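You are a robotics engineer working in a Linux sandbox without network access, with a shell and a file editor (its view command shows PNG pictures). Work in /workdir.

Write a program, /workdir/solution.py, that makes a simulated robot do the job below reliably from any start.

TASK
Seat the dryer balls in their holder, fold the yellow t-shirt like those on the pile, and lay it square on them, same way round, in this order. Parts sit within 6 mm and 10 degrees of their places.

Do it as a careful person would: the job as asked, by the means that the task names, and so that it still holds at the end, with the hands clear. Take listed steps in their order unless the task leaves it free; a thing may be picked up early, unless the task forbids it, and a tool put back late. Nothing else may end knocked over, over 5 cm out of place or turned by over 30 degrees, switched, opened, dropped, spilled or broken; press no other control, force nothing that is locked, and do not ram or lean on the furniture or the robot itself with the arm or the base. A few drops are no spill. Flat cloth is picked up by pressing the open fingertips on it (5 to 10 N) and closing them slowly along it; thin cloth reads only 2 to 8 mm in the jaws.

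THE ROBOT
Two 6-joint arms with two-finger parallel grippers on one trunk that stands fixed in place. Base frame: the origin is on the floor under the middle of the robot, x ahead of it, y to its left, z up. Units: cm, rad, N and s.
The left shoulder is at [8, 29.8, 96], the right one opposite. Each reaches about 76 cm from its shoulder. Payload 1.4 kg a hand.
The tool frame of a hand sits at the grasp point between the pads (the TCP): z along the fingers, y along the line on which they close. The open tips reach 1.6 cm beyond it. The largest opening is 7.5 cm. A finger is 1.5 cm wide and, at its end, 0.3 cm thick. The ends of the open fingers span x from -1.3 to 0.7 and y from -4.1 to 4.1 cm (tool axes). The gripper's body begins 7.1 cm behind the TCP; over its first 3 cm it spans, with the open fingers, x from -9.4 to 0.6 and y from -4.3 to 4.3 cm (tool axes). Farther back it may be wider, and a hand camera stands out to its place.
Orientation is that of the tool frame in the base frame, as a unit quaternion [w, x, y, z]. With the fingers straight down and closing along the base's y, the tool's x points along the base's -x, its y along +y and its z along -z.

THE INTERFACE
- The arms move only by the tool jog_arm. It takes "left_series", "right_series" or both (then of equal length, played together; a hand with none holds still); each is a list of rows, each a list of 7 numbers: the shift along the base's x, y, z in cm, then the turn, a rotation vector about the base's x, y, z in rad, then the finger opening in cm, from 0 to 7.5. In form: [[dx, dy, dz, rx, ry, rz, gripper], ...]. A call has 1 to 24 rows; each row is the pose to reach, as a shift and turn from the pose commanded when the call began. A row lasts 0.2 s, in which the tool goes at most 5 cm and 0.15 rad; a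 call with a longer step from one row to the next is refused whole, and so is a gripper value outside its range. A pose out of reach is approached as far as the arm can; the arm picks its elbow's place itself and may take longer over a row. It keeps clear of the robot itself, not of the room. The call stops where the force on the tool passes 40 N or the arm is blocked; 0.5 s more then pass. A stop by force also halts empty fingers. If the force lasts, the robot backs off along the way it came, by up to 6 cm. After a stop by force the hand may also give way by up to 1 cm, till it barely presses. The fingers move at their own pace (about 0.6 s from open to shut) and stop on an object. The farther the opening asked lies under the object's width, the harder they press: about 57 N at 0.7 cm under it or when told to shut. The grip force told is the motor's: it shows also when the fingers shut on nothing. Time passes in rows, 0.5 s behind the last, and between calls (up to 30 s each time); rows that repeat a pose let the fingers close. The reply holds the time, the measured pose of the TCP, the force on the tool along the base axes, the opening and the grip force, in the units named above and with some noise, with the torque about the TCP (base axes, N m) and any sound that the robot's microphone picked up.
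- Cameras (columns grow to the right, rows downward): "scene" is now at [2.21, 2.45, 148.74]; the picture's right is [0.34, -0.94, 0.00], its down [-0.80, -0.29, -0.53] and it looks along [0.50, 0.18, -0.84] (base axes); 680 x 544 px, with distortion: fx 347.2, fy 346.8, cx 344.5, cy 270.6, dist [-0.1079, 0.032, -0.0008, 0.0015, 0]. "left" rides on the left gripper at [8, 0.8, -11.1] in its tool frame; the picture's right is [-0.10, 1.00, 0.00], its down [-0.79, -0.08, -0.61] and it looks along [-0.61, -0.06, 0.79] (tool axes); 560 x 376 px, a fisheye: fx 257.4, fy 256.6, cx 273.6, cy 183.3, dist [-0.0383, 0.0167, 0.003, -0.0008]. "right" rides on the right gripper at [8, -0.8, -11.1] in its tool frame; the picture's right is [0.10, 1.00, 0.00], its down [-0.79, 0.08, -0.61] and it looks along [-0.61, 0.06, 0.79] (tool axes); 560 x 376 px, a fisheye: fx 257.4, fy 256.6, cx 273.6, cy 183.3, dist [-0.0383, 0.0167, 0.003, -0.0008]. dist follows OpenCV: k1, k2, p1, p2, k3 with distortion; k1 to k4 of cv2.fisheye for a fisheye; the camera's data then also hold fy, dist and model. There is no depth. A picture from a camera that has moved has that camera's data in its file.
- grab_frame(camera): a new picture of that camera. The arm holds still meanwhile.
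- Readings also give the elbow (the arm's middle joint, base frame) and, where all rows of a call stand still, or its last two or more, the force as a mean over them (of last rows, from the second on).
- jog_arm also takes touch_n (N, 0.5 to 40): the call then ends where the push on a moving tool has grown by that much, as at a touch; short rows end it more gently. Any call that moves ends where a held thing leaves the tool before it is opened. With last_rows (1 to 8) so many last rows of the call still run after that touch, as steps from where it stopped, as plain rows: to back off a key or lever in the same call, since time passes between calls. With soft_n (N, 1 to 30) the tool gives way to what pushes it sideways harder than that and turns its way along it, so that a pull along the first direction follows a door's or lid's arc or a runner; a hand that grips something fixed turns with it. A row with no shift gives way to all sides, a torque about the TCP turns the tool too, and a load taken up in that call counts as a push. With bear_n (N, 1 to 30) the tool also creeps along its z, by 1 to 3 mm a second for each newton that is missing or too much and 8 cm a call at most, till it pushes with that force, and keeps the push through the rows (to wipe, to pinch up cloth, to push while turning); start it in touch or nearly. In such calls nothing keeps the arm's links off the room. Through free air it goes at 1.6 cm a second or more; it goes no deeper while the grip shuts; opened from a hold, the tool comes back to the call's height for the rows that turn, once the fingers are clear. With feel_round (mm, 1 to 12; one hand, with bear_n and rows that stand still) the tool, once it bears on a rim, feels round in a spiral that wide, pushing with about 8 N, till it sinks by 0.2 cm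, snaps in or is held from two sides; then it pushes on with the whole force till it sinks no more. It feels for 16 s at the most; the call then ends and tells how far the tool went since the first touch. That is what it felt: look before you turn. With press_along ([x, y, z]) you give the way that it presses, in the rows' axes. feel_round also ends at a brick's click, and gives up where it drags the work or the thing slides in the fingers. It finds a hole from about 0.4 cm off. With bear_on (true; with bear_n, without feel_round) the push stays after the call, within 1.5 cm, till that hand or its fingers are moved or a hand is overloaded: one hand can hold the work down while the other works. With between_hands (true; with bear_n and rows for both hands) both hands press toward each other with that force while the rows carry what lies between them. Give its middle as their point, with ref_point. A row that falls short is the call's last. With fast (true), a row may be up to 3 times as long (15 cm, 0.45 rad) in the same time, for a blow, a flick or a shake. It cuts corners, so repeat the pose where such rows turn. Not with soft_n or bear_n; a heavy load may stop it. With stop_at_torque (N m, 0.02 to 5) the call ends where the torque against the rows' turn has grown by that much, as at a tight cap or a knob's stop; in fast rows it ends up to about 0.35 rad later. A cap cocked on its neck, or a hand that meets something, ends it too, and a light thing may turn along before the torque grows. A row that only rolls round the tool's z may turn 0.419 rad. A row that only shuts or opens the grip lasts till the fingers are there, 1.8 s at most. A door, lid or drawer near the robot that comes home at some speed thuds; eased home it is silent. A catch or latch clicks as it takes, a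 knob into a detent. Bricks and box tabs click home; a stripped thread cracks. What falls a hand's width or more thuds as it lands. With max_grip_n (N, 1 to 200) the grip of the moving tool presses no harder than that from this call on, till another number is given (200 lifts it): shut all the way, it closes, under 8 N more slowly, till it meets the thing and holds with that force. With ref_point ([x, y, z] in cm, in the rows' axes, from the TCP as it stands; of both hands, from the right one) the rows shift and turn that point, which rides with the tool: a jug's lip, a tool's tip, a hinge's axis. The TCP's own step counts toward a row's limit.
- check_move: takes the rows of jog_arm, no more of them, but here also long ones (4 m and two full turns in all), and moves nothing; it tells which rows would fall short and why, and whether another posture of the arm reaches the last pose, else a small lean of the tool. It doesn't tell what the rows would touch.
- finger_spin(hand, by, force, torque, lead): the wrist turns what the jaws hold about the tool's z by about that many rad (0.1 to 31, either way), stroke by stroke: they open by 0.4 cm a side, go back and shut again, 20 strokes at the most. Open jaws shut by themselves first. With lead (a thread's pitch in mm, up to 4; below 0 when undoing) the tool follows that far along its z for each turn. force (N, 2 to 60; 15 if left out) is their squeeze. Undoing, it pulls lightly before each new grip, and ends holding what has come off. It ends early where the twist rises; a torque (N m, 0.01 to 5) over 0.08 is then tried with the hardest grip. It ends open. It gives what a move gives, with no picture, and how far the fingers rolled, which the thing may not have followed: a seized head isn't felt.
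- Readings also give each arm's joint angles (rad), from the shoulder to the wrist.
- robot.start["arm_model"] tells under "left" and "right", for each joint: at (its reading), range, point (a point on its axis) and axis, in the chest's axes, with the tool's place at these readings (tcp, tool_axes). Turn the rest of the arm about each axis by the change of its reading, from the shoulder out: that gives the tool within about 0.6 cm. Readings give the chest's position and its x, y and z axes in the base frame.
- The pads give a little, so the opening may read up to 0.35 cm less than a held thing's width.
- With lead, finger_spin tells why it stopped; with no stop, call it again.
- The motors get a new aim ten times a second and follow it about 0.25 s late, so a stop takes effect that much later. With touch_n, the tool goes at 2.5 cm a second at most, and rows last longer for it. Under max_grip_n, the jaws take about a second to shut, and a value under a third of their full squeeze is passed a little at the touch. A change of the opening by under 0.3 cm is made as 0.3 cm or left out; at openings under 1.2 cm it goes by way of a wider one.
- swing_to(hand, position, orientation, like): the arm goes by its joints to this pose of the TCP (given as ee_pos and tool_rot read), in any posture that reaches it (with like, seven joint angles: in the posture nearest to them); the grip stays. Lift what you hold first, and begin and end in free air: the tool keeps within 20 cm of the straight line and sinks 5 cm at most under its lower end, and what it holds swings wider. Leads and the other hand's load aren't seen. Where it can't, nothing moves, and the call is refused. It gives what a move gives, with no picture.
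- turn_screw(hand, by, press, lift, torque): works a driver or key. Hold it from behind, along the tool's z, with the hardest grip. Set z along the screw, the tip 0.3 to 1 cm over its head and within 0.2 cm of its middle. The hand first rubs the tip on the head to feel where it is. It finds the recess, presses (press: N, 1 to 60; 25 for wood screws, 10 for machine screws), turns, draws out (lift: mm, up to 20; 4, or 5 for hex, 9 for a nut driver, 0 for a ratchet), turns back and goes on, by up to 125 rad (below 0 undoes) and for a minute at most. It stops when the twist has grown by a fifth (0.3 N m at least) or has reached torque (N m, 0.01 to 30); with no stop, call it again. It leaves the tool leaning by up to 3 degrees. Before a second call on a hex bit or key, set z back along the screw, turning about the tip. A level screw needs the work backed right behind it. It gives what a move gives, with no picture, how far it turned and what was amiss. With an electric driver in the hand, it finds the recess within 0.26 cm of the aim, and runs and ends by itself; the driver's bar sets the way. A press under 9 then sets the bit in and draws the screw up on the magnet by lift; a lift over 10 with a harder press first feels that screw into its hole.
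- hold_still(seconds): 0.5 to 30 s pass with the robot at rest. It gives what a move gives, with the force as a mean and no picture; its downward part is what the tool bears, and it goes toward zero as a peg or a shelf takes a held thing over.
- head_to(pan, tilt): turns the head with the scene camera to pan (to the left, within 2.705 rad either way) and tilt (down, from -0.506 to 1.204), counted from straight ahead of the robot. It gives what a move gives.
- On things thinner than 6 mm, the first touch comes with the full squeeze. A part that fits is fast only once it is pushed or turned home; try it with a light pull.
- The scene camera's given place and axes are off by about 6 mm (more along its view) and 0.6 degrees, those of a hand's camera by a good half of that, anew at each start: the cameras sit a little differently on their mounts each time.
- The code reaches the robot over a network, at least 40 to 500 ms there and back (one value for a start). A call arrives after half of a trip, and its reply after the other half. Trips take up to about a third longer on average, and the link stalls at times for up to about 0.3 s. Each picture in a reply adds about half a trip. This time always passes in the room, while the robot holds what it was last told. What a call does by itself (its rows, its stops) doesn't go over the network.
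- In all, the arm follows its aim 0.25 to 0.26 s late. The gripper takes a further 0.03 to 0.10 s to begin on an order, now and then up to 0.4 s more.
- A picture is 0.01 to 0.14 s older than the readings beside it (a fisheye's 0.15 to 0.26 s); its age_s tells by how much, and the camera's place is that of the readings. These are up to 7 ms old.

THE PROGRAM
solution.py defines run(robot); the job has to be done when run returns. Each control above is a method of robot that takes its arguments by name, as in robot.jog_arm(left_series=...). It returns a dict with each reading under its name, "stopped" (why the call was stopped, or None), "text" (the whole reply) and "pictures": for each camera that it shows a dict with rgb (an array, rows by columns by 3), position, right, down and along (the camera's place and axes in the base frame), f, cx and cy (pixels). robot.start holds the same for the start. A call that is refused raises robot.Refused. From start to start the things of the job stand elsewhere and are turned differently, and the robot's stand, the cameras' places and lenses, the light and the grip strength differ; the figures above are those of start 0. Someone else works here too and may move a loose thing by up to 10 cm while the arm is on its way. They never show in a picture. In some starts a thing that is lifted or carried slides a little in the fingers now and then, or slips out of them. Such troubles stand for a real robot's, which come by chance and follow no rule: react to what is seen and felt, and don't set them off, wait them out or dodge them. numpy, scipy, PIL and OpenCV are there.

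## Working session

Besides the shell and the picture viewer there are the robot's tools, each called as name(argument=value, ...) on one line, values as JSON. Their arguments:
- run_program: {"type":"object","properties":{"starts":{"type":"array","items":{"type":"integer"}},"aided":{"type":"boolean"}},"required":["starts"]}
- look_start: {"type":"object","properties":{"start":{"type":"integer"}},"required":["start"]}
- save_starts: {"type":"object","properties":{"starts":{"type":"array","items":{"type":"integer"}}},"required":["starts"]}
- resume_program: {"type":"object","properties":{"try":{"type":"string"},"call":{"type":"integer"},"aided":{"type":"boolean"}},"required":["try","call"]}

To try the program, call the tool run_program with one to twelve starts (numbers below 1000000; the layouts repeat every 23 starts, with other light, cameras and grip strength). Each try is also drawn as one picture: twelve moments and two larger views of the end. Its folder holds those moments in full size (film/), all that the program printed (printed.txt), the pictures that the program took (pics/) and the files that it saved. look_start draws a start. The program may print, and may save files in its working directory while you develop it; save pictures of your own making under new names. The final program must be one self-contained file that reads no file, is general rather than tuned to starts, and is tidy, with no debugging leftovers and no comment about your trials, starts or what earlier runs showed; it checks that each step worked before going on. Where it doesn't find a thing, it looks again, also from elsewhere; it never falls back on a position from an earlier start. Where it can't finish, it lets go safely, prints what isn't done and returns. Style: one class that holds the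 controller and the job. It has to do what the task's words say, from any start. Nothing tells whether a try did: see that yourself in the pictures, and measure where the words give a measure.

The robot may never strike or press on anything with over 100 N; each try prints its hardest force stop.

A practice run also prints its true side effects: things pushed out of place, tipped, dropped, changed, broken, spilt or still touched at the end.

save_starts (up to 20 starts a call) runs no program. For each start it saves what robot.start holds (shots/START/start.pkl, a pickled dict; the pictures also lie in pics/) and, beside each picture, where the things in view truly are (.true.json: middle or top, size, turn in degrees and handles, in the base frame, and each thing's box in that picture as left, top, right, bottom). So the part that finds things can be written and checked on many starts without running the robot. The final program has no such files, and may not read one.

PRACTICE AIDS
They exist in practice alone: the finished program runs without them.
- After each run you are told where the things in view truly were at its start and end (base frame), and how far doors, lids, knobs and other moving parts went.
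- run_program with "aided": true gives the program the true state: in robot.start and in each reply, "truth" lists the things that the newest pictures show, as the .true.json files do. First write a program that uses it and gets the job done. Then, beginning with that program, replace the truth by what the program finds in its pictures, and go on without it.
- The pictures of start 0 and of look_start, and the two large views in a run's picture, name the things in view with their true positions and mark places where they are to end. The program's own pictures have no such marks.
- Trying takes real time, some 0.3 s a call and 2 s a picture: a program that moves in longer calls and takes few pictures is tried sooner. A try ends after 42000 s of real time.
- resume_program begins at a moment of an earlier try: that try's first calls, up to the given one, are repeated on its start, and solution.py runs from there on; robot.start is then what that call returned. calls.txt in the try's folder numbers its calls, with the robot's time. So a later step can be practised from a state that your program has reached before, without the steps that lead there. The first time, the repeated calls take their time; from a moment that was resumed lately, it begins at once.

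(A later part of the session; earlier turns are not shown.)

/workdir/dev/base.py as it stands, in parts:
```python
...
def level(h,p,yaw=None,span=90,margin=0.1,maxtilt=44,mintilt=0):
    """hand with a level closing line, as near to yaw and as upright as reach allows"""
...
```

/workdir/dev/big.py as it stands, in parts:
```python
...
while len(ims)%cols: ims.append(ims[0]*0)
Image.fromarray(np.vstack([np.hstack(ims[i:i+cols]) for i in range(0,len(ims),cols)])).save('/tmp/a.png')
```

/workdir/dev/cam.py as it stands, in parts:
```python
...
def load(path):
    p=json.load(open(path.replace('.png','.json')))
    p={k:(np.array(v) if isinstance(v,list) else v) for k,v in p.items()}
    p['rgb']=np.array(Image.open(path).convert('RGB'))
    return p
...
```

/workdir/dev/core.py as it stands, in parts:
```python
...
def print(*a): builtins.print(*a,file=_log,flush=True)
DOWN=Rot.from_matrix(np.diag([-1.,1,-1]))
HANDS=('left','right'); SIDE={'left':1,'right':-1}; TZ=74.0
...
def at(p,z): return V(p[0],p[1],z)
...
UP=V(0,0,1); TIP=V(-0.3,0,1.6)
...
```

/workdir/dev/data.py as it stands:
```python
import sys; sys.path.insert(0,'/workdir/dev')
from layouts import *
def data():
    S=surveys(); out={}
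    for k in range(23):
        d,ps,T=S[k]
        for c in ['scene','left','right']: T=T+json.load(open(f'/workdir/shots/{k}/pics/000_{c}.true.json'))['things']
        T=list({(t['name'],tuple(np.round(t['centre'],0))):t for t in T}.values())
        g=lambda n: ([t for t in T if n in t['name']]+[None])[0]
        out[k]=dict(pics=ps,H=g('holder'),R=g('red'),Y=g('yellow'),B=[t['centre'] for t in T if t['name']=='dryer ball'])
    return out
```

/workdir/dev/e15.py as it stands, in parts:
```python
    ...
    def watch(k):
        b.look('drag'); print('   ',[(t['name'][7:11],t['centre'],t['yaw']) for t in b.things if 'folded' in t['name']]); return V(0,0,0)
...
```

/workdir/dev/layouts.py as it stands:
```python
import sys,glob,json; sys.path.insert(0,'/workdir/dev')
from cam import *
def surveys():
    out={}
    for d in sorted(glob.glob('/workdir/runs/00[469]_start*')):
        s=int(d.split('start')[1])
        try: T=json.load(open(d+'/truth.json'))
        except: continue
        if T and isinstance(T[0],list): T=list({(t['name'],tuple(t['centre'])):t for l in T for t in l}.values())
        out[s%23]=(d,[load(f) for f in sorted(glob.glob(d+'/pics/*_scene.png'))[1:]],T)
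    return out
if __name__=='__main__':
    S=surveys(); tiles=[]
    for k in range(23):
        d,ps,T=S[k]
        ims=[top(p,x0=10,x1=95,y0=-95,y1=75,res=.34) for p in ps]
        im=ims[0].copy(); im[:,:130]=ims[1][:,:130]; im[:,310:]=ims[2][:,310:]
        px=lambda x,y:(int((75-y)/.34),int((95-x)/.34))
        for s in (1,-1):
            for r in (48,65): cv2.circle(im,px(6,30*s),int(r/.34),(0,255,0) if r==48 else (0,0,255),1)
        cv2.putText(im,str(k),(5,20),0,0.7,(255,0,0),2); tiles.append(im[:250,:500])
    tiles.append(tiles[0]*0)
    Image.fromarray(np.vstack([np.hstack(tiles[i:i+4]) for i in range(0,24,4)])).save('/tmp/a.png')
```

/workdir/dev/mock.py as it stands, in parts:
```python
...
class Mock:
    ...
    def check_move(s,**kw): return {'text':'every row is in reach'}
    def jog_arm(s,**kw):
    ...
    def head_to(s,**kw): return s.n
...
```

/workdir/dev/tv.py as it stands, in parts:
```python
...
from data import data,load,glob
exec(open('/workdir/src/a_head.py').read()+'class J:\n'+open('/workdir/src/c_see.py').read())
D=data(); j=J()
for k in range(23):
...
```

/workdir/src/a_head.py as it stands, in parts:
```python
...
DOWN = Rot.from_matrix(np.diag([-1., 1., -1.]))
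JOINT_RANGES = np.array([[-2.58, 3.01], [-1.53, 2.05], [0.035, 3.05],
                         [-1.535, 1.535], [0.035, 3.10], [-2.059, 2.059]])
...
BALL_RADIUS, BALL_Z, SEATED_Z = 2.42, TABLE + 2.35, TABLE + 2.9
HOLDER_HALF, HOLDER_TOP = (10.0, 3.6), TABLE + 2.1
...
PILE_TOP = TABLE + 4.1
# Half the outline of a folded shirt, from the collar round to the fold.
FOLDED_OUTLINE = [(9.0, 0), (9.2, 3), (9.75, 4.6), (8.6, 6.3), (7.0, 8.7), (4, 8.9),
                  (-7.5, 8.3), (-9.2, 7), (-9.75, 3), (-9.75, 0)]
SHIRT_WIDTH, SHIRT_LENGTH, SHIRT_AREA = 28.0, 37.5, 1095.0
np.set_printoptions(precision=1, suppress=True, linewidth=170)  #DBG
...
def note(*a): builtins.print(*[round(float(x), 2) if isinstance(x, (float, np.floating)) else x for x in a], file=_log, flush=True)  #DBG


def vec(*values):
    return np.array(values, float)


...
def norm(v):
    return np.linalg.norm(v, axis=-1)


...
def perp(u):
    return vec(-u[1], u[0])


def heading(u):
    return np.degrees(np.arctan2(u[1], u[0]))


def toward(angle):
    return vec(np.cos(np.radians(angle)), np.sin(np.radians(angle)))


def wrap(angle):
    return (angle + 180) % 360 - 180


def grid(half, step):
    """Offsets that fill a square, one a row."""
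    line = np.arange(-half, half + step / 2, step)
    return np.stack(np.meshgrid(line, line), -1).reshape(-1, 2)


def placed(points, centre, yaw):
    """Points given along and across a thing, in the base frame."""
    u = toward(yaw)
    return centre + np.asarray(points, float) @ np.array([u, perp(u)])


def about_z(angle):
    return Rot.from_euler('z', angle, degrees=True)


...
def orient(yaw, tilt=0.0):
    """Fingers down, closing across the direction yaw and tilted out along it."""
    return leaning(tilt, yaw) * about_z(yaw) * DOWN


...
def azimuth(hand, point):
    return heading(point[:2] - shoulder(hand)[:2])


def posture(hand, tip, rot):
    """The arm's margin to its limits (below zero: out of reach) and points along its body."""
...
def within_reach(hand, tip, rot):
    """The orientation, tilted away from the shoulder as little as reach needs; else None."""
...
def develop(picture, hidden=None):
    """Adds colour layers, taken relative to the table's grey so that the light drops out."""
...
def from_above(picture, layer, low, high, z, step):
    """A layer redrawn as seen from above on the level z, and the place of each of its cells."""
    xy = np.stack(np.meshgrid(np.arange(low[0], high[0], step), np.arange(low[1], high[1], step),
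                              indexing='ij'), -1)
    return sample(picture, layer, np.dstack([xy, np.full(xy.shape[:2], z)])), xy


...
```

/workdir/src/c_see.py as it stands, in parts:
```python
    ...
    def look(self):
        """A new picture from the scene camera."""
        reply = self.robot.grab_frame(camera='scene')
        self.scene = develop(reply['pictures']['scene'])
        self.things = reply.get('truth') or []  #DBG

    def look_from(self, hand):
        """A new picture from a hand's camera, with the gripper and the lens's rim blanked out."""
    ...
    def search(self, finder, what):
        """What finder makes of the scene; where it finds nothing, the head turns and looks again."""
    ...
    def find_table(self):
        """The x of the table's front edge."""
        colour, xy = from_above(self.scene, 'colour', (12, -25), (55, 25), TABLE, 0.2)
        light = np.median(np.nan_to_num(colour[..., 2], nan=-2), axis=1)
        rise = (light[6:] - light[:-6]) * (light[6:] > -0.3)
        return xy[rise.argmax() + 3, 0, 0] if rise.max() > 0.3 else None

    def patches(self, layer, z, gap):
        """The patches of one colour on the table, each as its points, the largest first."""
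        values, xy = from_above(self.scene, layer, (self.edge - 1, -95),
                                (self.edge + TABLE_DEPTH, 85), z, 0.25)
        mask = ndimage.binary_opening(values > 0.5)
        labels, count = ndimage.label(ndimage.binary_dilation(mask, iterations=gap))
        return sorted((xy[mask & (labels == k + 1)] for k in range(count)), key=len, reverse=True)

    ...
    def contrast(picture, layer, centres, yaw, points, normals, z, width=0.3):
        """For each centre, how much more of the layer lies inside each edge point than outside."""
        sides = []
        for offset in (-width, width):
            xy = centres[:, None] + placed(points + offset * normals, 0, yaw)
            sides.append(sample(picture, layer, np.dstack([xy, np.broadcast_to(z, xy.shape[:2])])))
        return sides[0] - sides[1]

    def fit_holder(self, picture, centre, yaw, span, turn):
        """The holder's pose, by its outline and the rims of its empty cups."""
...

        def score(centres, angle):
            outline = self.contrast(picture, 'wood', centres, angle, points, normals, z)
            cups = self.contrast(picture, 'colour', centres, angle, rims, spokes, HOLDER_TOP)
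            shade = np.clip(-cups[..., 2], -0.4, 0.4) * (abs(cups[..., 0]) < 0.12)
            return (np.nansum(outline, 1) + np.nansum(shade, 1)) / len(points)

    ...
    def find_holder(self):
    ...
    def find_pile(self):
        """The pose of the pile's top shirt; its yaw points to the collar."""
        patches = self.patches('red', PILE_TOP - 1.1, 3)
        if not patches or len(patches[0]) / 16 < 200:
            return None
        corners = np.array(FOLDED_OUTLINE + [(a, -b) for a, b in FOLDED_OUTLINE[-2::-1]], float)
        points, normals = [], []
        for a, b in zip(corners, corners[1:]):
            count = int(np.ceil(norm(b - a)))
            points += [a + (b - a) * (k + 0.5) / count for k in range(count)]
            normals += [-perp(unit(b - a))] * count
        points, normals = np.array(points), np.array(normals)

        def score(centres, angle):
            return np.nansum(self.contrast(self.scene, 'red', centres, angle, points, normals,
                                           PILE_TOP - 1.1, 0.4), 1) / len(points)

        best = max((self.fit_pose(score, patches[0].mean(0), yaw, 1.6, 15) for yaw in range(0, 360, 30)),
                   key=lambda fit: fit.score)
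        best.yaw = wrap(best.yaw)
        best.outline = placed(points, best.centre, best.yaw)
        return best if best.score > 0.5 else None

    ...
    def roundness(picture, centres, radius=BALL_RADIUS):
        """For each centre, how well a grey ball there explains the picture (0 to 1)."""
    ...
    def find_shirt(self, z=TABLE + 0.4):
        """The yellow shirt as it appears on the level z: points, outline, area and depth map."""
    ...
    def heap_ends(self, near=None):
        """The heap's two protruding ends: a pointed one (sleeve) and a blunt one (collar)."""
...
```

```bash
cd /workdir; python3 - <<'E'
import re
p='src/a_head.py'; s=open(p).read()
a=s.index('FOLDED_OUTLINE = '); b=s.index('SHIRT_WIDTH')
s=s[:a]+'''FOLDED_OUTLINE = [(8.9, 0), (9.3, 4.4), (8.3, 6), (7.2, 8), (5.8, 8.7), (2, 8.6), (-3, 8.2),
                  (-7.8, 8.2), (-8.8, 6.8), (-9.4, 3), (-9.6, 0)]
'''+s[b:]
s=s.replace('''JOINT_RANGES =''','''# Outer corners of the gripper's body and of its camera, from the fingertips.
BULK = np.array([[10, 0, -11.5], [-9.1, 4.3, -8.7], [-9.1, -4.3, -8.7], [0.9, 4.3, -8.7], [0.9, -4.3, -8.7]])
JOINT_RANGES =''',1)
open(p,'w').write(s)
p='src/c_see.py'; s=open(p).read()
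a=s.index("        def score(centres, angle):\n            return np.nansum(self.contrast(self.scene, 'red'"); b=s.index("        best = max((self.fit_pose")
s=s[:a]+'''        spokes = np.array([toward(a) for a in range(120, 241, 15)])

        def score(centres, angle):
            outline = self.contrast(self.scene, 'red', centres, angle, points, normals, PILE_TOP - 1.1, 0.4)
            neck = self.contrast(self.scene, 'colour', centres, angle, vec(8, 0) + 4.2 * spokes, spokes,
                                 PILE_TOP - 1.1, 0.7)
            shade = np.clip(-neck[..., 0] - neck[..., 2], -0.12, 0.12)
            return np.nansum(outline, 1) / len(points) + 1.5 * np.nansum(shade, 1) / len(spokes)

'''+s[b:]
s=s.replace("normals = np.array(points), np.array(normals)\n\n        spokes","normals = np.array(points), np.array(normals)\n        spokes")
open(p,'w').write(s)
E
cat > /tmp/t1.py <<'E'
import sys,time; sys.path.insert(0,'/workdir/dev')
from data import data,load,glob
exec(open('/workdir/src/a_head.py').read()+'class J:\n'+open('/workdir/src/c_see.py').read())
D=data(); j=J()
for k in range(23):
    d=D[k]; j.scene=develop(d['pics'][0]); j.edge=j.find_table(); t=time.time(); P=j.find_pile()
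    print(k,round(P.yaw),round(P.score,2),d['R'] and (P.centre-d['R']['centre'][:2],round(P.yaw-d['R']['yaw']-90)),round(time.time()-t,2),end=' | ')
print()
for f in ['016_start85/pics/042','016_start108/pics/042','016_start131/pics/042','015_start85/pics/042','015_start131/pics/042','015_start108/pics/042']:
    try: j.scene=develop(load(f'/workdir/runs/{f}_scene.png'))
    except Exception as e: print(f,e); continue
    j.edge=j.find_table(); j.shirt=j.find_shirt(75); s,c=j.heap_ends(); m=j.shirt.points.mean(0); t=time.time(); H=j.find_holder()
    out=[]
    for cup in H.cups:
        near=np.c_[cup+grid(1.5,.15),np.full(441,SEATED_Z)]; r=j.roundness(j.scene,near); out.append((round(float(r.max()),2),near[r.argmax()][:2]-cup))
    print(f,s,c,round(heading(c-m)),round(wrap(heading(c-m)-heading(s-m))),H.centre,round(H.yaw),round(H.score,2),out,round(time.time()-t,2))
    print('   ',[l[l.index("'neck'"):].strip() for l in open(f'/workdir/runs/{f[:-9]}/log.txt') if 'turned' in l])
for k in (0,5,10,14):
    j.scene=develop(D[k]['pics'][0]); j.edge=j.find_table(); H=j.find_holder()
    print([round(float(j.roundness(j.scene,np.c_[cup+grid(1.5,.15),np.full(441,SEATED_Z)]).max()),2) for cup in H.cups])
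E
python3 /tmp/t1.py; ls runs/016_start85/pics | grep -v json | tr '\n' ' ' | cut -c1-900
```

```text
0 -23 1.01 (array([-0.6,  0.6]), 0) 0.17 | 1 38 0.77 (array([-0.7,  0.1]), 0) 0.16 | 2 -8 1.0 None 0.17 | 3 -5 0.97 (array([-2.1,  0.8]), 1) 0.17 | 4 38 0.85 (array([0.6, 0.5]), 1) 0.16 | 5 -19 0.92 None 0.16 | 6 11 0.95 (array([0.2, 0.3]), 1) 0.16 | 7 3 0.83 (array([-1.4, -1.4]), -1) 0.17 | 8 -4 0.98 (array([-0.3,  1. ]), 1) 0.17 | 9 30 0.96 None 0.16 | 10 -16 1.11 (array([ 0.2, -0.4]), 0) 0.16 | 11 -7 1.02 (array([0.6, 0.6]), 0) 0.17 | 12 24 1.0 (array([-0.3, -0.6]), 0) 0.17 | 13 -2 1.02 (array([ 0.4, -1.4]), 0) 0.16 | 14 16 0.98 (array([-0.2,  0.8]), 0) 0.17 | 15 15 0.75 None 0.17 | 16 -26 1.07 (array([-1. ,  0.2]), 0) 0.17 | 17 4 0.81 (array([-0.8,  0.8]), 2) 0.17 | 18 1 1.05 (array([-1. ,  0.1]), 1) 0.17 | 19 16 0.97 (array([-0.9,  0.3]), 1) 0.17 | 20 26 0.64 (array([ 0.6, -0.2]), -2) 0.17 | 21 -2 1.02 (array([-1.4,  0.5]), 2) 0.17 | 22 22 0.9 (array([-0.1,  0.9]), 0) 0.17 | 
000_left.png 000_right.png 000_scene.png 003_scene.png 004_scene.png 011_scene.png 018_scene.png 025_scene.png 032_scene.png 033_scene.png 042_scene.png 046_left.png 047_right.png 054_scene.png 057_left.png 058_right.png 065_scene.png 068_left.png 069_right.png 076_scene.png 079_left.png 080_right.png 085_scene.png 088_left.png 093_scene.png 096_right.png 101_scene.png 109_scene.png 111_right.png 115_scene.png 116_left.png 118_scene.png 121_scene.png 123_scene.png Traceback (most recent call last):
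  File "/tmp/t1.py", line 14, in <module>
    for cup in H.cups:
               ^^^^^^
AttributeError: 'NoneType' object has no attribute 'cups'
```

```bash
cd /workdir; cat > /tmp/t2.py <<'E'
import sys,time; sys.path.insert(0,'/workdir/dev')
from data import data,load,glob
exec(open('/workdir/src/a_head.py').read()+'class J:\n'+open('/workdir/src/c_see.py').read())
j=J(); from PIL import Image; ims=[]
for f in ['016_start85/pics/004','016_start85/pics/011','016_start85/pics/025','016_start85/pics/042','016_start108/pics/042','016_start131/pics/042']:
    j.scene=develop(load(f'/workdir/runs/{f}_scene.png')); j.edge=j.find_table(); j.scene['f3']=j.scene['rgb'].astype(np.float32)
    P=j.patches('wood',HOLDER_TOP,5); print([len(p)//16 for p in P])
    p=[p for p in P if abs(p[:,1].mean()-35)<15][0]; axis=np.linalg.eigh(np.cov(p.T))[1][:,1]; print(j.fit_holder(j.scene,p.mean(0),heading(axis),3.2,10))
    a=from_above(j.scene,'f3',(38,18),(64,48),HOLDER_TOP,.1)[0]; b=from_above(j.scene,'wood',(38,18),(64,48),HOLDER_TOP,.1)[0]
    ims.append(np.vstack([a,np.dstack([b*255]*3)]))
Image.fromarray(np.hstack(ims).astype(np.uint8)).save('/tmp/a.png')
E
python3 /tmp/t2.py
```

```text
[610, 143, 96, 1]
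namespace(centre=array([49.7, 31.9]), yaw=np.float64(57.56891393943056), score=np.float32(0.7632963))
[691, 117, 3]
namespace(centre=array([49.8, 32. ]), yaw=np.float64(57.05118972621738), score=np.float32(0.62059563))
[693, 91, 3]
namespace(centre=array([49.8, 31.9]), yaw=np.float64(57.40915573512788), score=np.float32(0.48780033))
[700, 65, 1]
namespace(centre=array([49.2, 31.2]), yaw=np.float64(55.1728136910756), score=np.float32(0.39794636))
[613, 73, 65]
namespace(centre=array([48.1, 31.8]), yaw=np.float64(60.66384986995398), score=np.float32(0.6158199))
[703, 67, 4]
namespace(centre=array([51.6, 34.2]), yaw=np.float64(58.27846145161904), score=np.float32(0.7388838))
```

View /tmp/a.png

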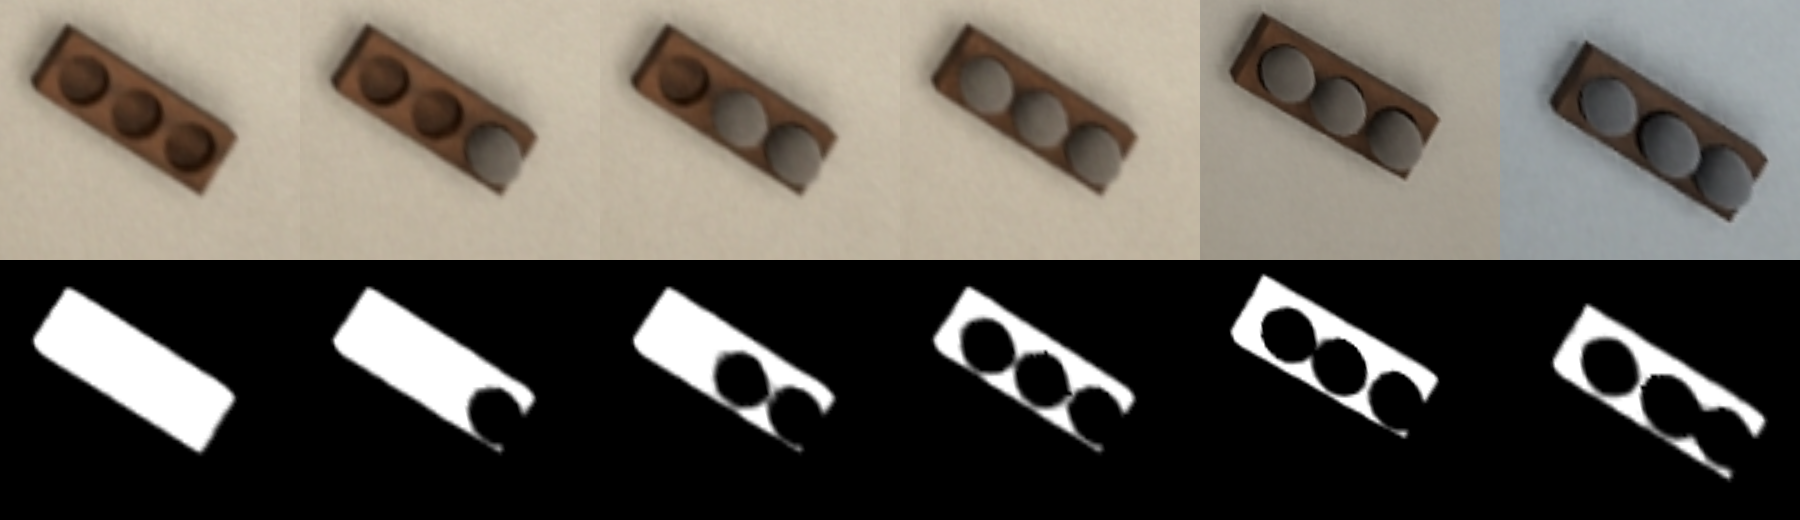

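```bash
cd /workdir; cat > src/b_move.py <<'E'

class LaundryJob:
    """The robot's controller and the job it does."""

    def __init__(self, robot):
        self.robot, self.now = robot, robot.start
        self.aim = {hand: (self.tip(hand), self.rot(hand), min(self.opening(hand), 7.5)) for hand in HANDS}
        self.sag = {hand: np.zeros(3) for hand in HANDS}  # reading less command
        self.shift = {}  # for each hand: reading less place in the scene picture
        self.obstacles = np.empty((0, 3))
        self.scene = self.edge = self.holder = self.pile = self.shirt = self.lane = self.hem = None
        self.t0 = time.time()  #DBG

    # ------------------------------------------------------------------ moving

    def rot(self, hand):
        return Rot.from_quat(np.roll(self.now[hand + '_tool_rot'], -1))

    def tip(self, hand):
        return self.now[hand + '_ee_pos'] + self.rot(hand).apply(TIP)

    def opening(self, hand):
        return self.now[hand + '_opening']

    def shift_of(self, hand):
        """The hand's known offset from the scene picture, or else the other hand's."""
        return self.shift.get(hand, next(iter(self.shift.values()), np.zeros(2)))

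    def learn_shift(self, hand, seen):
        self.shift[hand] = 0.4 * self.shift.get(hand, seen) + 0.6 * seen

    def series(self, poses):
        """The rows of jog_arm for each hand's poses."""
        rows = {}
        for hand, path in poses.items():
            origin = self.aim[hand][0] - self.aim[hand][1].apply(TIP)
            rows[hand + '_series'] = [
                np.r_[tip - rot.apply(TIP) - origin, (rot * self.aim[hand][1].inv()).as_rotvec(), grip].tolist()
                for tip, rot, grip in path]
        return rows

    def steps(self, paths, speed):
        """The way points, cut into steps that fit a row and keep the hands in time."""
        poses = {hand: [self.aim[hand]] for hand in paths}
        for stage in zip(*paths.values()):
            legs, count = {}, 1
            for hand, (tip, rot, grip, *pace) in zip(paths, stage):
                start = poses[hand][-1]
                way = np.zeros(3) if tip is None else tip - self.sag[hand] - start[0]
                turn = np.zeros(3) if rot is None else (rot * start[1].inv()).as_rotvec()
                legs[hand] = start, way, turn, start[2] if grip is None else grip
                count = max(count, int(np.ceil(max(norm(way) / min(speed, *pace, 4.7), norm(turn) / 0.14))))
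            for hand, (start, way, turn, grip) in legs.items():
                poses[hand] += [(start[0] + way * k, Rot.from_rotvec(turn * k) * start[1], grip)
                                for k in np.arange(1, count + 1) / count]
        return {hand: path[1:] for hand, path in poses.items()}

    def move(self, paths, speed=4.7, free=True):
        """Takes the hands through their way points (tip, rot, opening[, speed]); None keeps a value.

        free tells that the hands end in the air. Returns False if they ran into something.
        """
        poses = self.steps(paths, speed)
        while any(poses.values()):
            part = {hand: path[:24] for hand, path in poses.items()}
            self.now = self.robot.jog_arm(**self.series(part))
            done, stopped = len(part[next(iter(part))]), self.now['stopped']
            if stopped:
                done = 1 + np.argmin(sum(norm([pose[0] for pose in path] - self.tip(hand))
                                         for hand, path in part.items()))
            self.aim.update({hand: path[done - 1] for hand, path in part.items()})
            poses = {hand: path[done:] for hand, path in poses.items()}
            if stopped or any('reach' in key for key in self.now):
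                note('  STOPPED', self.now['t'], stopped, [(k, v) for k, v in self.now.items() if 'reach' in k], [self.tip(h) for h in paths])  #DBG
                for hand in paths:
                    self.aim[hand] = (self.tip(hand) - self.sag[hand], self.rot(hand), self.aim[hand][2])
                if stopped and 'left the' not in stopped:
                    return False
                poses = self.steps({hand: [(tip + self.sag[hand], rot, grip) for tip, rot, grip in path]
                                    for hand, path in poses.items()}, 4.7)
        for hand in paths if free else ():
            tip, rot, grip = self.aim[hand]
            self.sag[hand] = self.tip(hand) - tip
            if (self.rot(hand) * rot.inv()).magnitude() > 0.1:
                note('  ROT OFF', hand, (self.rot(hand) * rot.inv()).magnitude())  #DBG
                self.aim[hand] = (tip, self.rot(hand), grip)
        return True

    @staticmethod
    def pose(hand, tip, rot, opening=None, *speed):
        """A way point whose orientation is tilted further where reach needs it."""
        tilted = within_reach(hand, tip, rot) if posture(hand, tip, rot)[0] < 0.03 else None
        return (tip, rot if tilted is None else tilted, opening, *speed)

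    def travel(self, hand, tip, rot, opening=None, start=None):
        """Two way points to a pose in the air, such that the wrist does not turn through its stop."""
        ends = [start or self.aim[hand], (tip, rot)]
        middle = (ends[0][0] + tip) / 2
        middle[2] = max(middle[2], min(max(ends[0][0][2], tip[2]), 90))
        turns = [(about_z(-azimuth(hand, end[0])) * end[1] * DOWN.inv()).as_rotvec() for end in ends]
        halfway = about_z(azimuth(hand, middle)) * Rot.from_rotvec(np.mean(turns, 0)) * DOWN
        return [self.pose(hand, middle, halfway), self.pose(hand, tip, rot, opening)]

    def park(self, *hands, wide=False):
        """Lifts the hands and takes them out of the scene camera's way."""
        paths = {}
        for hand in hands:
            rest = vec(12, 48 * SIDE[hand], 100) if wide else vec(19, 42 * SIDE[hand], 100)
            if norm(self.tip(hand) - rest) > 3:
                lifted = self.pose(hand, at(self.tip(hand), max(self.tip(hand)[2], 86)), self.aim[hand][1])
                paths[hand] = [lifted] + self.travel(hand, rest, orient(azimuth(hand, rest), 9), start=lifted)
        if paths:
            self.move(paths)

    def headroom(self, tip, rot):
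        """How far the gripper's body and camera stay above the table and what stands on it."""
        corners = tip + rot.apply(BULK)
        near = norm(corners[:, None, :2] - self.obstacles[:, :2]) < 3
        return np.min(corners[:, 2] - np.max(near * self.obstacles[:, 2], axis=1, initial=TABLE))

    def stances(self, hand, tips, yaw, turns, span, lean):
        """Ways to hold a hand along the tips, each as cost, orientations and points on the arm.

        tips[1] is where it takes hold; turns tells how the held thing has turned at each tip.
        """
        found = []
        for swing, tilt in itertools.product(range(-span, span + 1, 15), (0, 10, 20, 28, 36, 43)):
            first = orient(yaw + swing, tilt)
            margin = posture(hand, tips[1], first)[0]
            if margin < 0.04:
                continue
            rots = [first if k == 1 else within_reach(hand, tip, turn * first)
                    for k, (tip, turn) in enumerate(zip(tips, turns))]
            if all(rot is not None for rot in rots):
                cost = abs(swing) + 0.7 * abs(tilt - lean) + 300 * max(0, 0.1 - margin)
                cost += 40 * max(0, 1.2 - min(map(self.headroom, tips, rots)))
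                found.append((cost, rots, np.array([posture(hand, *pose)[1] for pose in zip(tips, rots)])))
        return found

    def choose_stance(self, tips, yaws, turns, span, lean=0):
        """The best orientations along each hand's tips that are in reach and keep the arms apart."""
        ranked = []
        for choice in itertools.product(*(self.stances(h, tips[h], yaws[h], turns, span, lean) for h in tips)):
            gap = norm(choice[0][2][:, :, None] - choice[1][2][:, None]).min() if len(choice) == 2 else 99
            ranked.append((sum(stance[0] for stance in choice) + 15 * max(0, 17 - gap), gap, choice))
        narrowest = 0
        for cost, gap, choice in sorted(ranked, key=lambda entry: entry[0]):
            if gap < narrowest:
                continue
            rots = {hand: stance[1] for hand, stance in zip(tips, choice)}
            rows = self.series({h: [(*pose, 4) for pose in zip(tips[h], rots[h])] for h in tips})
            if 'short' not in self.robot.check_move(**rows)['text']:
                note('  stance', [(round(heading(-r[1].apply([1, 0, 0]))), round(tilt_of(r[1])), round(tilt_of(r[-2]))) for r in rots.values()], 'gap', gap, 'cost', cost)  #DBG
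                return rots
            note('   refused, gap', gap, 'cost', cost)  #DBG
            narrowest = gap + 0.7 if len(choice) == 2 else 0
        note('  NO STANCE', tips)  #DBG
        return None

    # ------------------------------------------------------------------ handling cloth

    def touch_down(self, targets):
        """Lowers the hands to their targets, and further, until each lags behind: it touches."""
        targets = dict(targets)
        self.move({hand: [(target + 1.4 * UP, None, None, 1.5), (target, None, None, 0.7)]
                   for hand, target in targets.items()}, free=False)
        for _ in range(4):
            hovering = [hand for hand in targets if self.tip(hand)[2] - targets[hand][2] < 0.5]
            if not hovering:
                break
            targets.update({hand: targets[hand] - 0.8 * UP for hand in hovering})
            self.move({hand: [(targets[hand], None, None, 0.7)] for hand in hovering}, free=False)
        return targets

    def pinch(self, spots, tips, rots, width, exact):
        """Presses the open fingertips on the cloth at the spots and closes them along it.

        Returns by how much each hand had to be moved from its planned tip to get there.
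        """
        tilts = {hand: tilt_of(rots[hand][1]) for hand in spots}
        self.move({hand: self.travel(hand, tips[hand][0], rots[hand][0], width)
                   + [(tips[hand][1] + (3 + 0.03 * tilts[hand]) * UP, rots[hand][1], width, 3.5)]
                   for hand in spots})
        targets = self.touch_down({hand: tips[hand][1] + (0.03 * tilts[hand] - 0.6) * UP for hand in spots})
        paths, offsets = {}, {}
        for hand, spot in spots.items():
            seen = self.seen_shift(hand) if exact else None
            if seen is not None and tilts[hand] < 15:
                self.learn_shift(hand, seen)
            goal = tips[hand][1][:2] if seen is None else spot[:2] + seen
            offsets[hand] = at(goal - tips[hand][1][:2], 0)
            touch = at(targets[hand][:2] + goal - self.tip(hand)[:2], self.tip(hand)[2])
            note('  touch', hand, self.tip(hand), 'target', targets[hand], 'goal', goal, self.now[hand + '_contact_force'])  #DBG
            pressed = touch - (0.8 + 0.015 * tilts[hand]) * UP
            paths[hand] = [(at(targets[hand], touch[2] + 1.2), None, None), (touch + 1.2 * UP, None, None, 1),
                           (touch + 0.4 * UP, None, None), (pressed + 0.3 * UP, None, None, 0.7)]
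            closing = [gap for gap in width - 0.8 * np.arange(1, 4) if gap > 1.2] + [0, 0, 0]
            paths[hand] += [(pressed - 0.2 * (k % 2) * UP, None, gap) for k, gap in enumerate(closing)]
        self.move(paths, free=False)
        for hand in spots: note('  closed', hand, self.now['t'], self.tip(hand), self.now[hand + '_contact_force'], self.opening(hand))  #DBG
        return offsets

    def carry(self, routes, yaws, turns=None, width=3.5, speed=4.0, span=30, lean=0, exact=True,
              away=None, watch=None):
        """Pinches the cloth at the start of each hand's route, takes it along and lets go at the end.

        away is the way each hand leaves. watch may correct the last point from the one before it.
        Returns whether the cloth was held all the way.
        """
        tips = {hand: np.array([route[0] + 8 * UP, *route, route[-1] + 7 * UP]) + at(self.shift_of(hand), 0)
                for hand, route in routes.items()}
        turns = turns or [Rot.identity()] * len(routes[next(iter(routes))])
        rots = self.choose_stance(tips, yaws, [turns[0], *turns, turns[-1]], span, lean)
        if rots is None:
            return False
        offsets = self.pinch({hand: route[0] for hand, route in routes.items()}, tips, rots, width, exact)
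        held = min(map(self.opening, routes)) > 0.08
        ends = {hand: (self.tip(hand), rots[hand][1], rots[hand][0]) for hand in routes}
        if held:
            self.slips = 0  #DBG
            paths = {hand: [self.pose(hand, tip + offsets[hand], rot)
                            for tip, rot in zip(tips[hand][2:-1], rots[hand][2:-1])] for hand in routes}
            correction = np.zeros(3)
            if watch:
                held = self.move({hand: path[:-1] for hand, path in paths.items()}, speed, free=False)
                correction = watch() if held and min(map(self.opening, routes)) > 0.08 else correction
                paths = {hand: path[-1:] for hand, path in paths.items()}
            for hand, path in paths.items():
                path[-1] = self.pose(hand, path[-1][0] + correction, path[-1][1], None, 0.7 * speed)
            held = held and self.move(paths, speed, free=False) and min(map(self.opening, routes)) > 0.08
            note('  carried', held, self.now['t'], [(self.tip(h), self.opening(h), self.now[h + '_contact_force']) for h in routes])  #DBG
            ends = {hand: (self.aim[hand][0] + self.sag[hand], None, rots[hand][-1]) for hand in routes}
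        paths = {}
        for hand, (tip, _, rot) in ends.items():
            aside = at(away[hand], 0) if away else 0
            paths[hand] = [(tip + 0.2 * k * UP, None, 3.5) for k in (1, 2, 3)]
            paths[hand] += [self.pose(hand, tip + rise * UP + aside, rot, None, pace)
                            for rise, pace in ((2.5, 2), (7, 3.5))]
        self.move(paths)
        self.park(*routes)
        return held

E
cat > src/d_job.py <<'E'

    # ------------------------------------------------------------------ the dryer balls

    def survey(self):
        """Finds the table, the holder and the pile."""
        self.park(*HANDS, wide=True)
        self.now = self.robot.head_to(pan=0.0, tilt=HEAD_TILT)
        self.look()
        self.edge = self.edge or self.search(self.find_table, 'the table')
        self.holder = self.search(self.find_holder, 'the ball holder')
        self.pile = self.search(self.find_pile, 'the pile')
        block = placed(grid(1, 0.125) * HOLDER_HALF, self.holder.centre, self.holder.yaw)
        stack = placed(grid(1, 0.25) * (9.7, 9), self.pile.centre, self.pile.yaw)
        self.obstacles = np.r_[level(block, SEATED_Z + BALL_RADIUS), level(stack, PILE_TOP)]
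        note('SURVEY', self.now['t'], round(time.time() - self.t0), 'edge', self.edge, 'holder', self.holder.centre, self.holder.yaw, self.holder.score, 'pile', self.pile.centre, self.pile.yaw, self.pile.score)  #DBG

    def seat_balls(self):
        """Fills the holder's cups, looking at the table anew before each ball."""
        for _ in range(12):
            self.survey()
            cups = self.holder.empty_cups
            if not cups:
                return
            balls = self.search(self.find_balls, 'a loose dryer ball')
            ball = min(balls, key=lambda b: distance('left', b))
            shirt = self.find_shirt(TABLE + 1)
            clutter = np.concatenate([self.obstacles[:, :2], *([] if shirt is None else [shirt.points[::20]]),
                                      *(b[:2] + grid(2, 2) for b in balls if b is not ball)])
            note('BALL', ball, 'of', len(balls), 'cups', len(cups), self.ball_scores)  #DBG
            if distance('left', ball) < 56:
                if self.take_ball('left', ball, clutter):
                    self.seat_ball(max(cups, key=lambda cup: distance('left', cup)))
            elif self.take_ball('right', ball, clutter):
                self.pass_ball(clutter)
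        raise RuntimeError('the balls do not stay in their holder')

    def take_ball(self, hand, ball, clutter):
        """Grips the ball, with the fingers clear of the clutter round it, and lifts it."""
        def crowding(yaw):
            fingers = ball[:2] + np.outer([1, -1], perp(toward(yaw))) * 4.1
            return 30 * max(0, 2.5 - norm(fingers[:, None] - clutter).min())

        facing = azimuth(hand, ball)
        yaw = min(facing + np.arange(-90, 91, 15), key=lambda y: crowding(y) + 0.2 * abs(y - facing))
        place = ball + at(self.shift_of(hand), 0)
        rot = within_reach(hand, place, orient(yaw))
        if rot is None:
            raise RuntimeError('a ball lies out of reach')
        sight = rot.apply([0, 0, 1])
        self.move({hand: self.travel(hand, place + 11 * UP, rot, 7.5) + [self.pose(hand, place + 5 * UP, rot)]})
        seen = self.ball_in_view(self.look_from(hand), place)
        if seen is None:
            return False
        if norm(seen - place) < 2.5:
            self.learn_shift(hand, (seen - ball)[:2])
        tip = seen + 0.9 * sight
        if not self.move({hand: [self.pose(hand, tip + 5 * UP, rot), self.pose(hand, tip, rot, None, 1.5)]}, free=False):
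            return False
        note('  at ball', self.tip(hand), 'want', tip, 'yaw', yaw - facing, 'tilt', tilt_of(rot), self.now[hand + '_contact_force'])  #DBG
        self.move({hand: [(tip + 0.1 * k * UP, None, 4.0) for k in (1, 0, 1, 0)]
                   + [self.pose(hand, at(tip, 86), rot)]})
        note('  holding', self.opening(hand), self.now[hand + '_grip_force'])  #DBG
        return self.holds_ball(hand)

    def holds_ball(self, hand):
        return self.opening(hand) > 4.2

    def set_ball_down(self, hand, centre, rot):
        tip = centre + rot.apply([0, 0, 0.9])
        self.move({hand: [self.pose(hand, tip + 3 * UP, rot), self.pose(hand, tip, rot, None, 1.2)]}, free=False)
        note('  down', self.tip(hand), 'want', tip, 'tilt', tilt_of(rot), self.now[hand + '_contact_force'], self.opening(hand))  #DBG
        self.move({hand: [(tip + 0.1 * k * UP, None, 6.5) for k in (1, 0, 1)]
                   + [self.pose(hand, at(tip, 86), rot, None, 3)]})

    def seat_ball(self, cup):
        """Takes the ball in the left hand over the cup, looks where the holder is and sets it in."""
        offset = self.shift_of('left')
        facing = azimuth('left', cup)
        turn = (self.holder.yaw - facing + 90) % 180 - 90
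        rot = within_reach('left', at(cup, TABLE + 2), orient(facing + turn - np.clip(turn, -35, 35)))
        if rot is None:
            raise RuntimeError('the holder stands out of reach')
        self.move({'left': self.travel('left', at(cup + offset, 86), rot)
                   + [self.pose('left', at(cup + offset, 82), rot)]})
        if not self.holds_ball('left'):
            return
        seen = self.holder_in_view(self.look_from('left'), offset)
        if seen is None:
            self.survey_with_ball = True  #DBG
            self.survey()
            return self.seat_ball_blind(cup)
        cups = placed(CUPS, seen.centre, seen.yaw)
        self.set_ball_down('left', at(cups[norm(self.holder.cups - cup).argmin()], SEATED_Z + 0.4 + seen.rise), rot)

    def pass_ball(self, clutter):
        """Sets the ball in the right hand down on a free spot that the left hand reaches."""
        spots = vec(self.edge + 22, 0) + grid(14, 2)
        room = norm(spots[:, None] - clutter).min(1)
        cost = np.maximum(distance('left', spots), distance('right', spots)) + 5 * np.maximum(0, 8 - room)
        place = at(spots[cost.argmin()] + self.shift_of('right'), BALL_Z + 0.2)
        rot = within_reach('right', place, orient(azimuth('right', place)))
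        self.move({'right': self.travel('right', at(place, 86), rot)})
        self.set_ball_down('right', place, rot)
E
```

```text
(no output)
```

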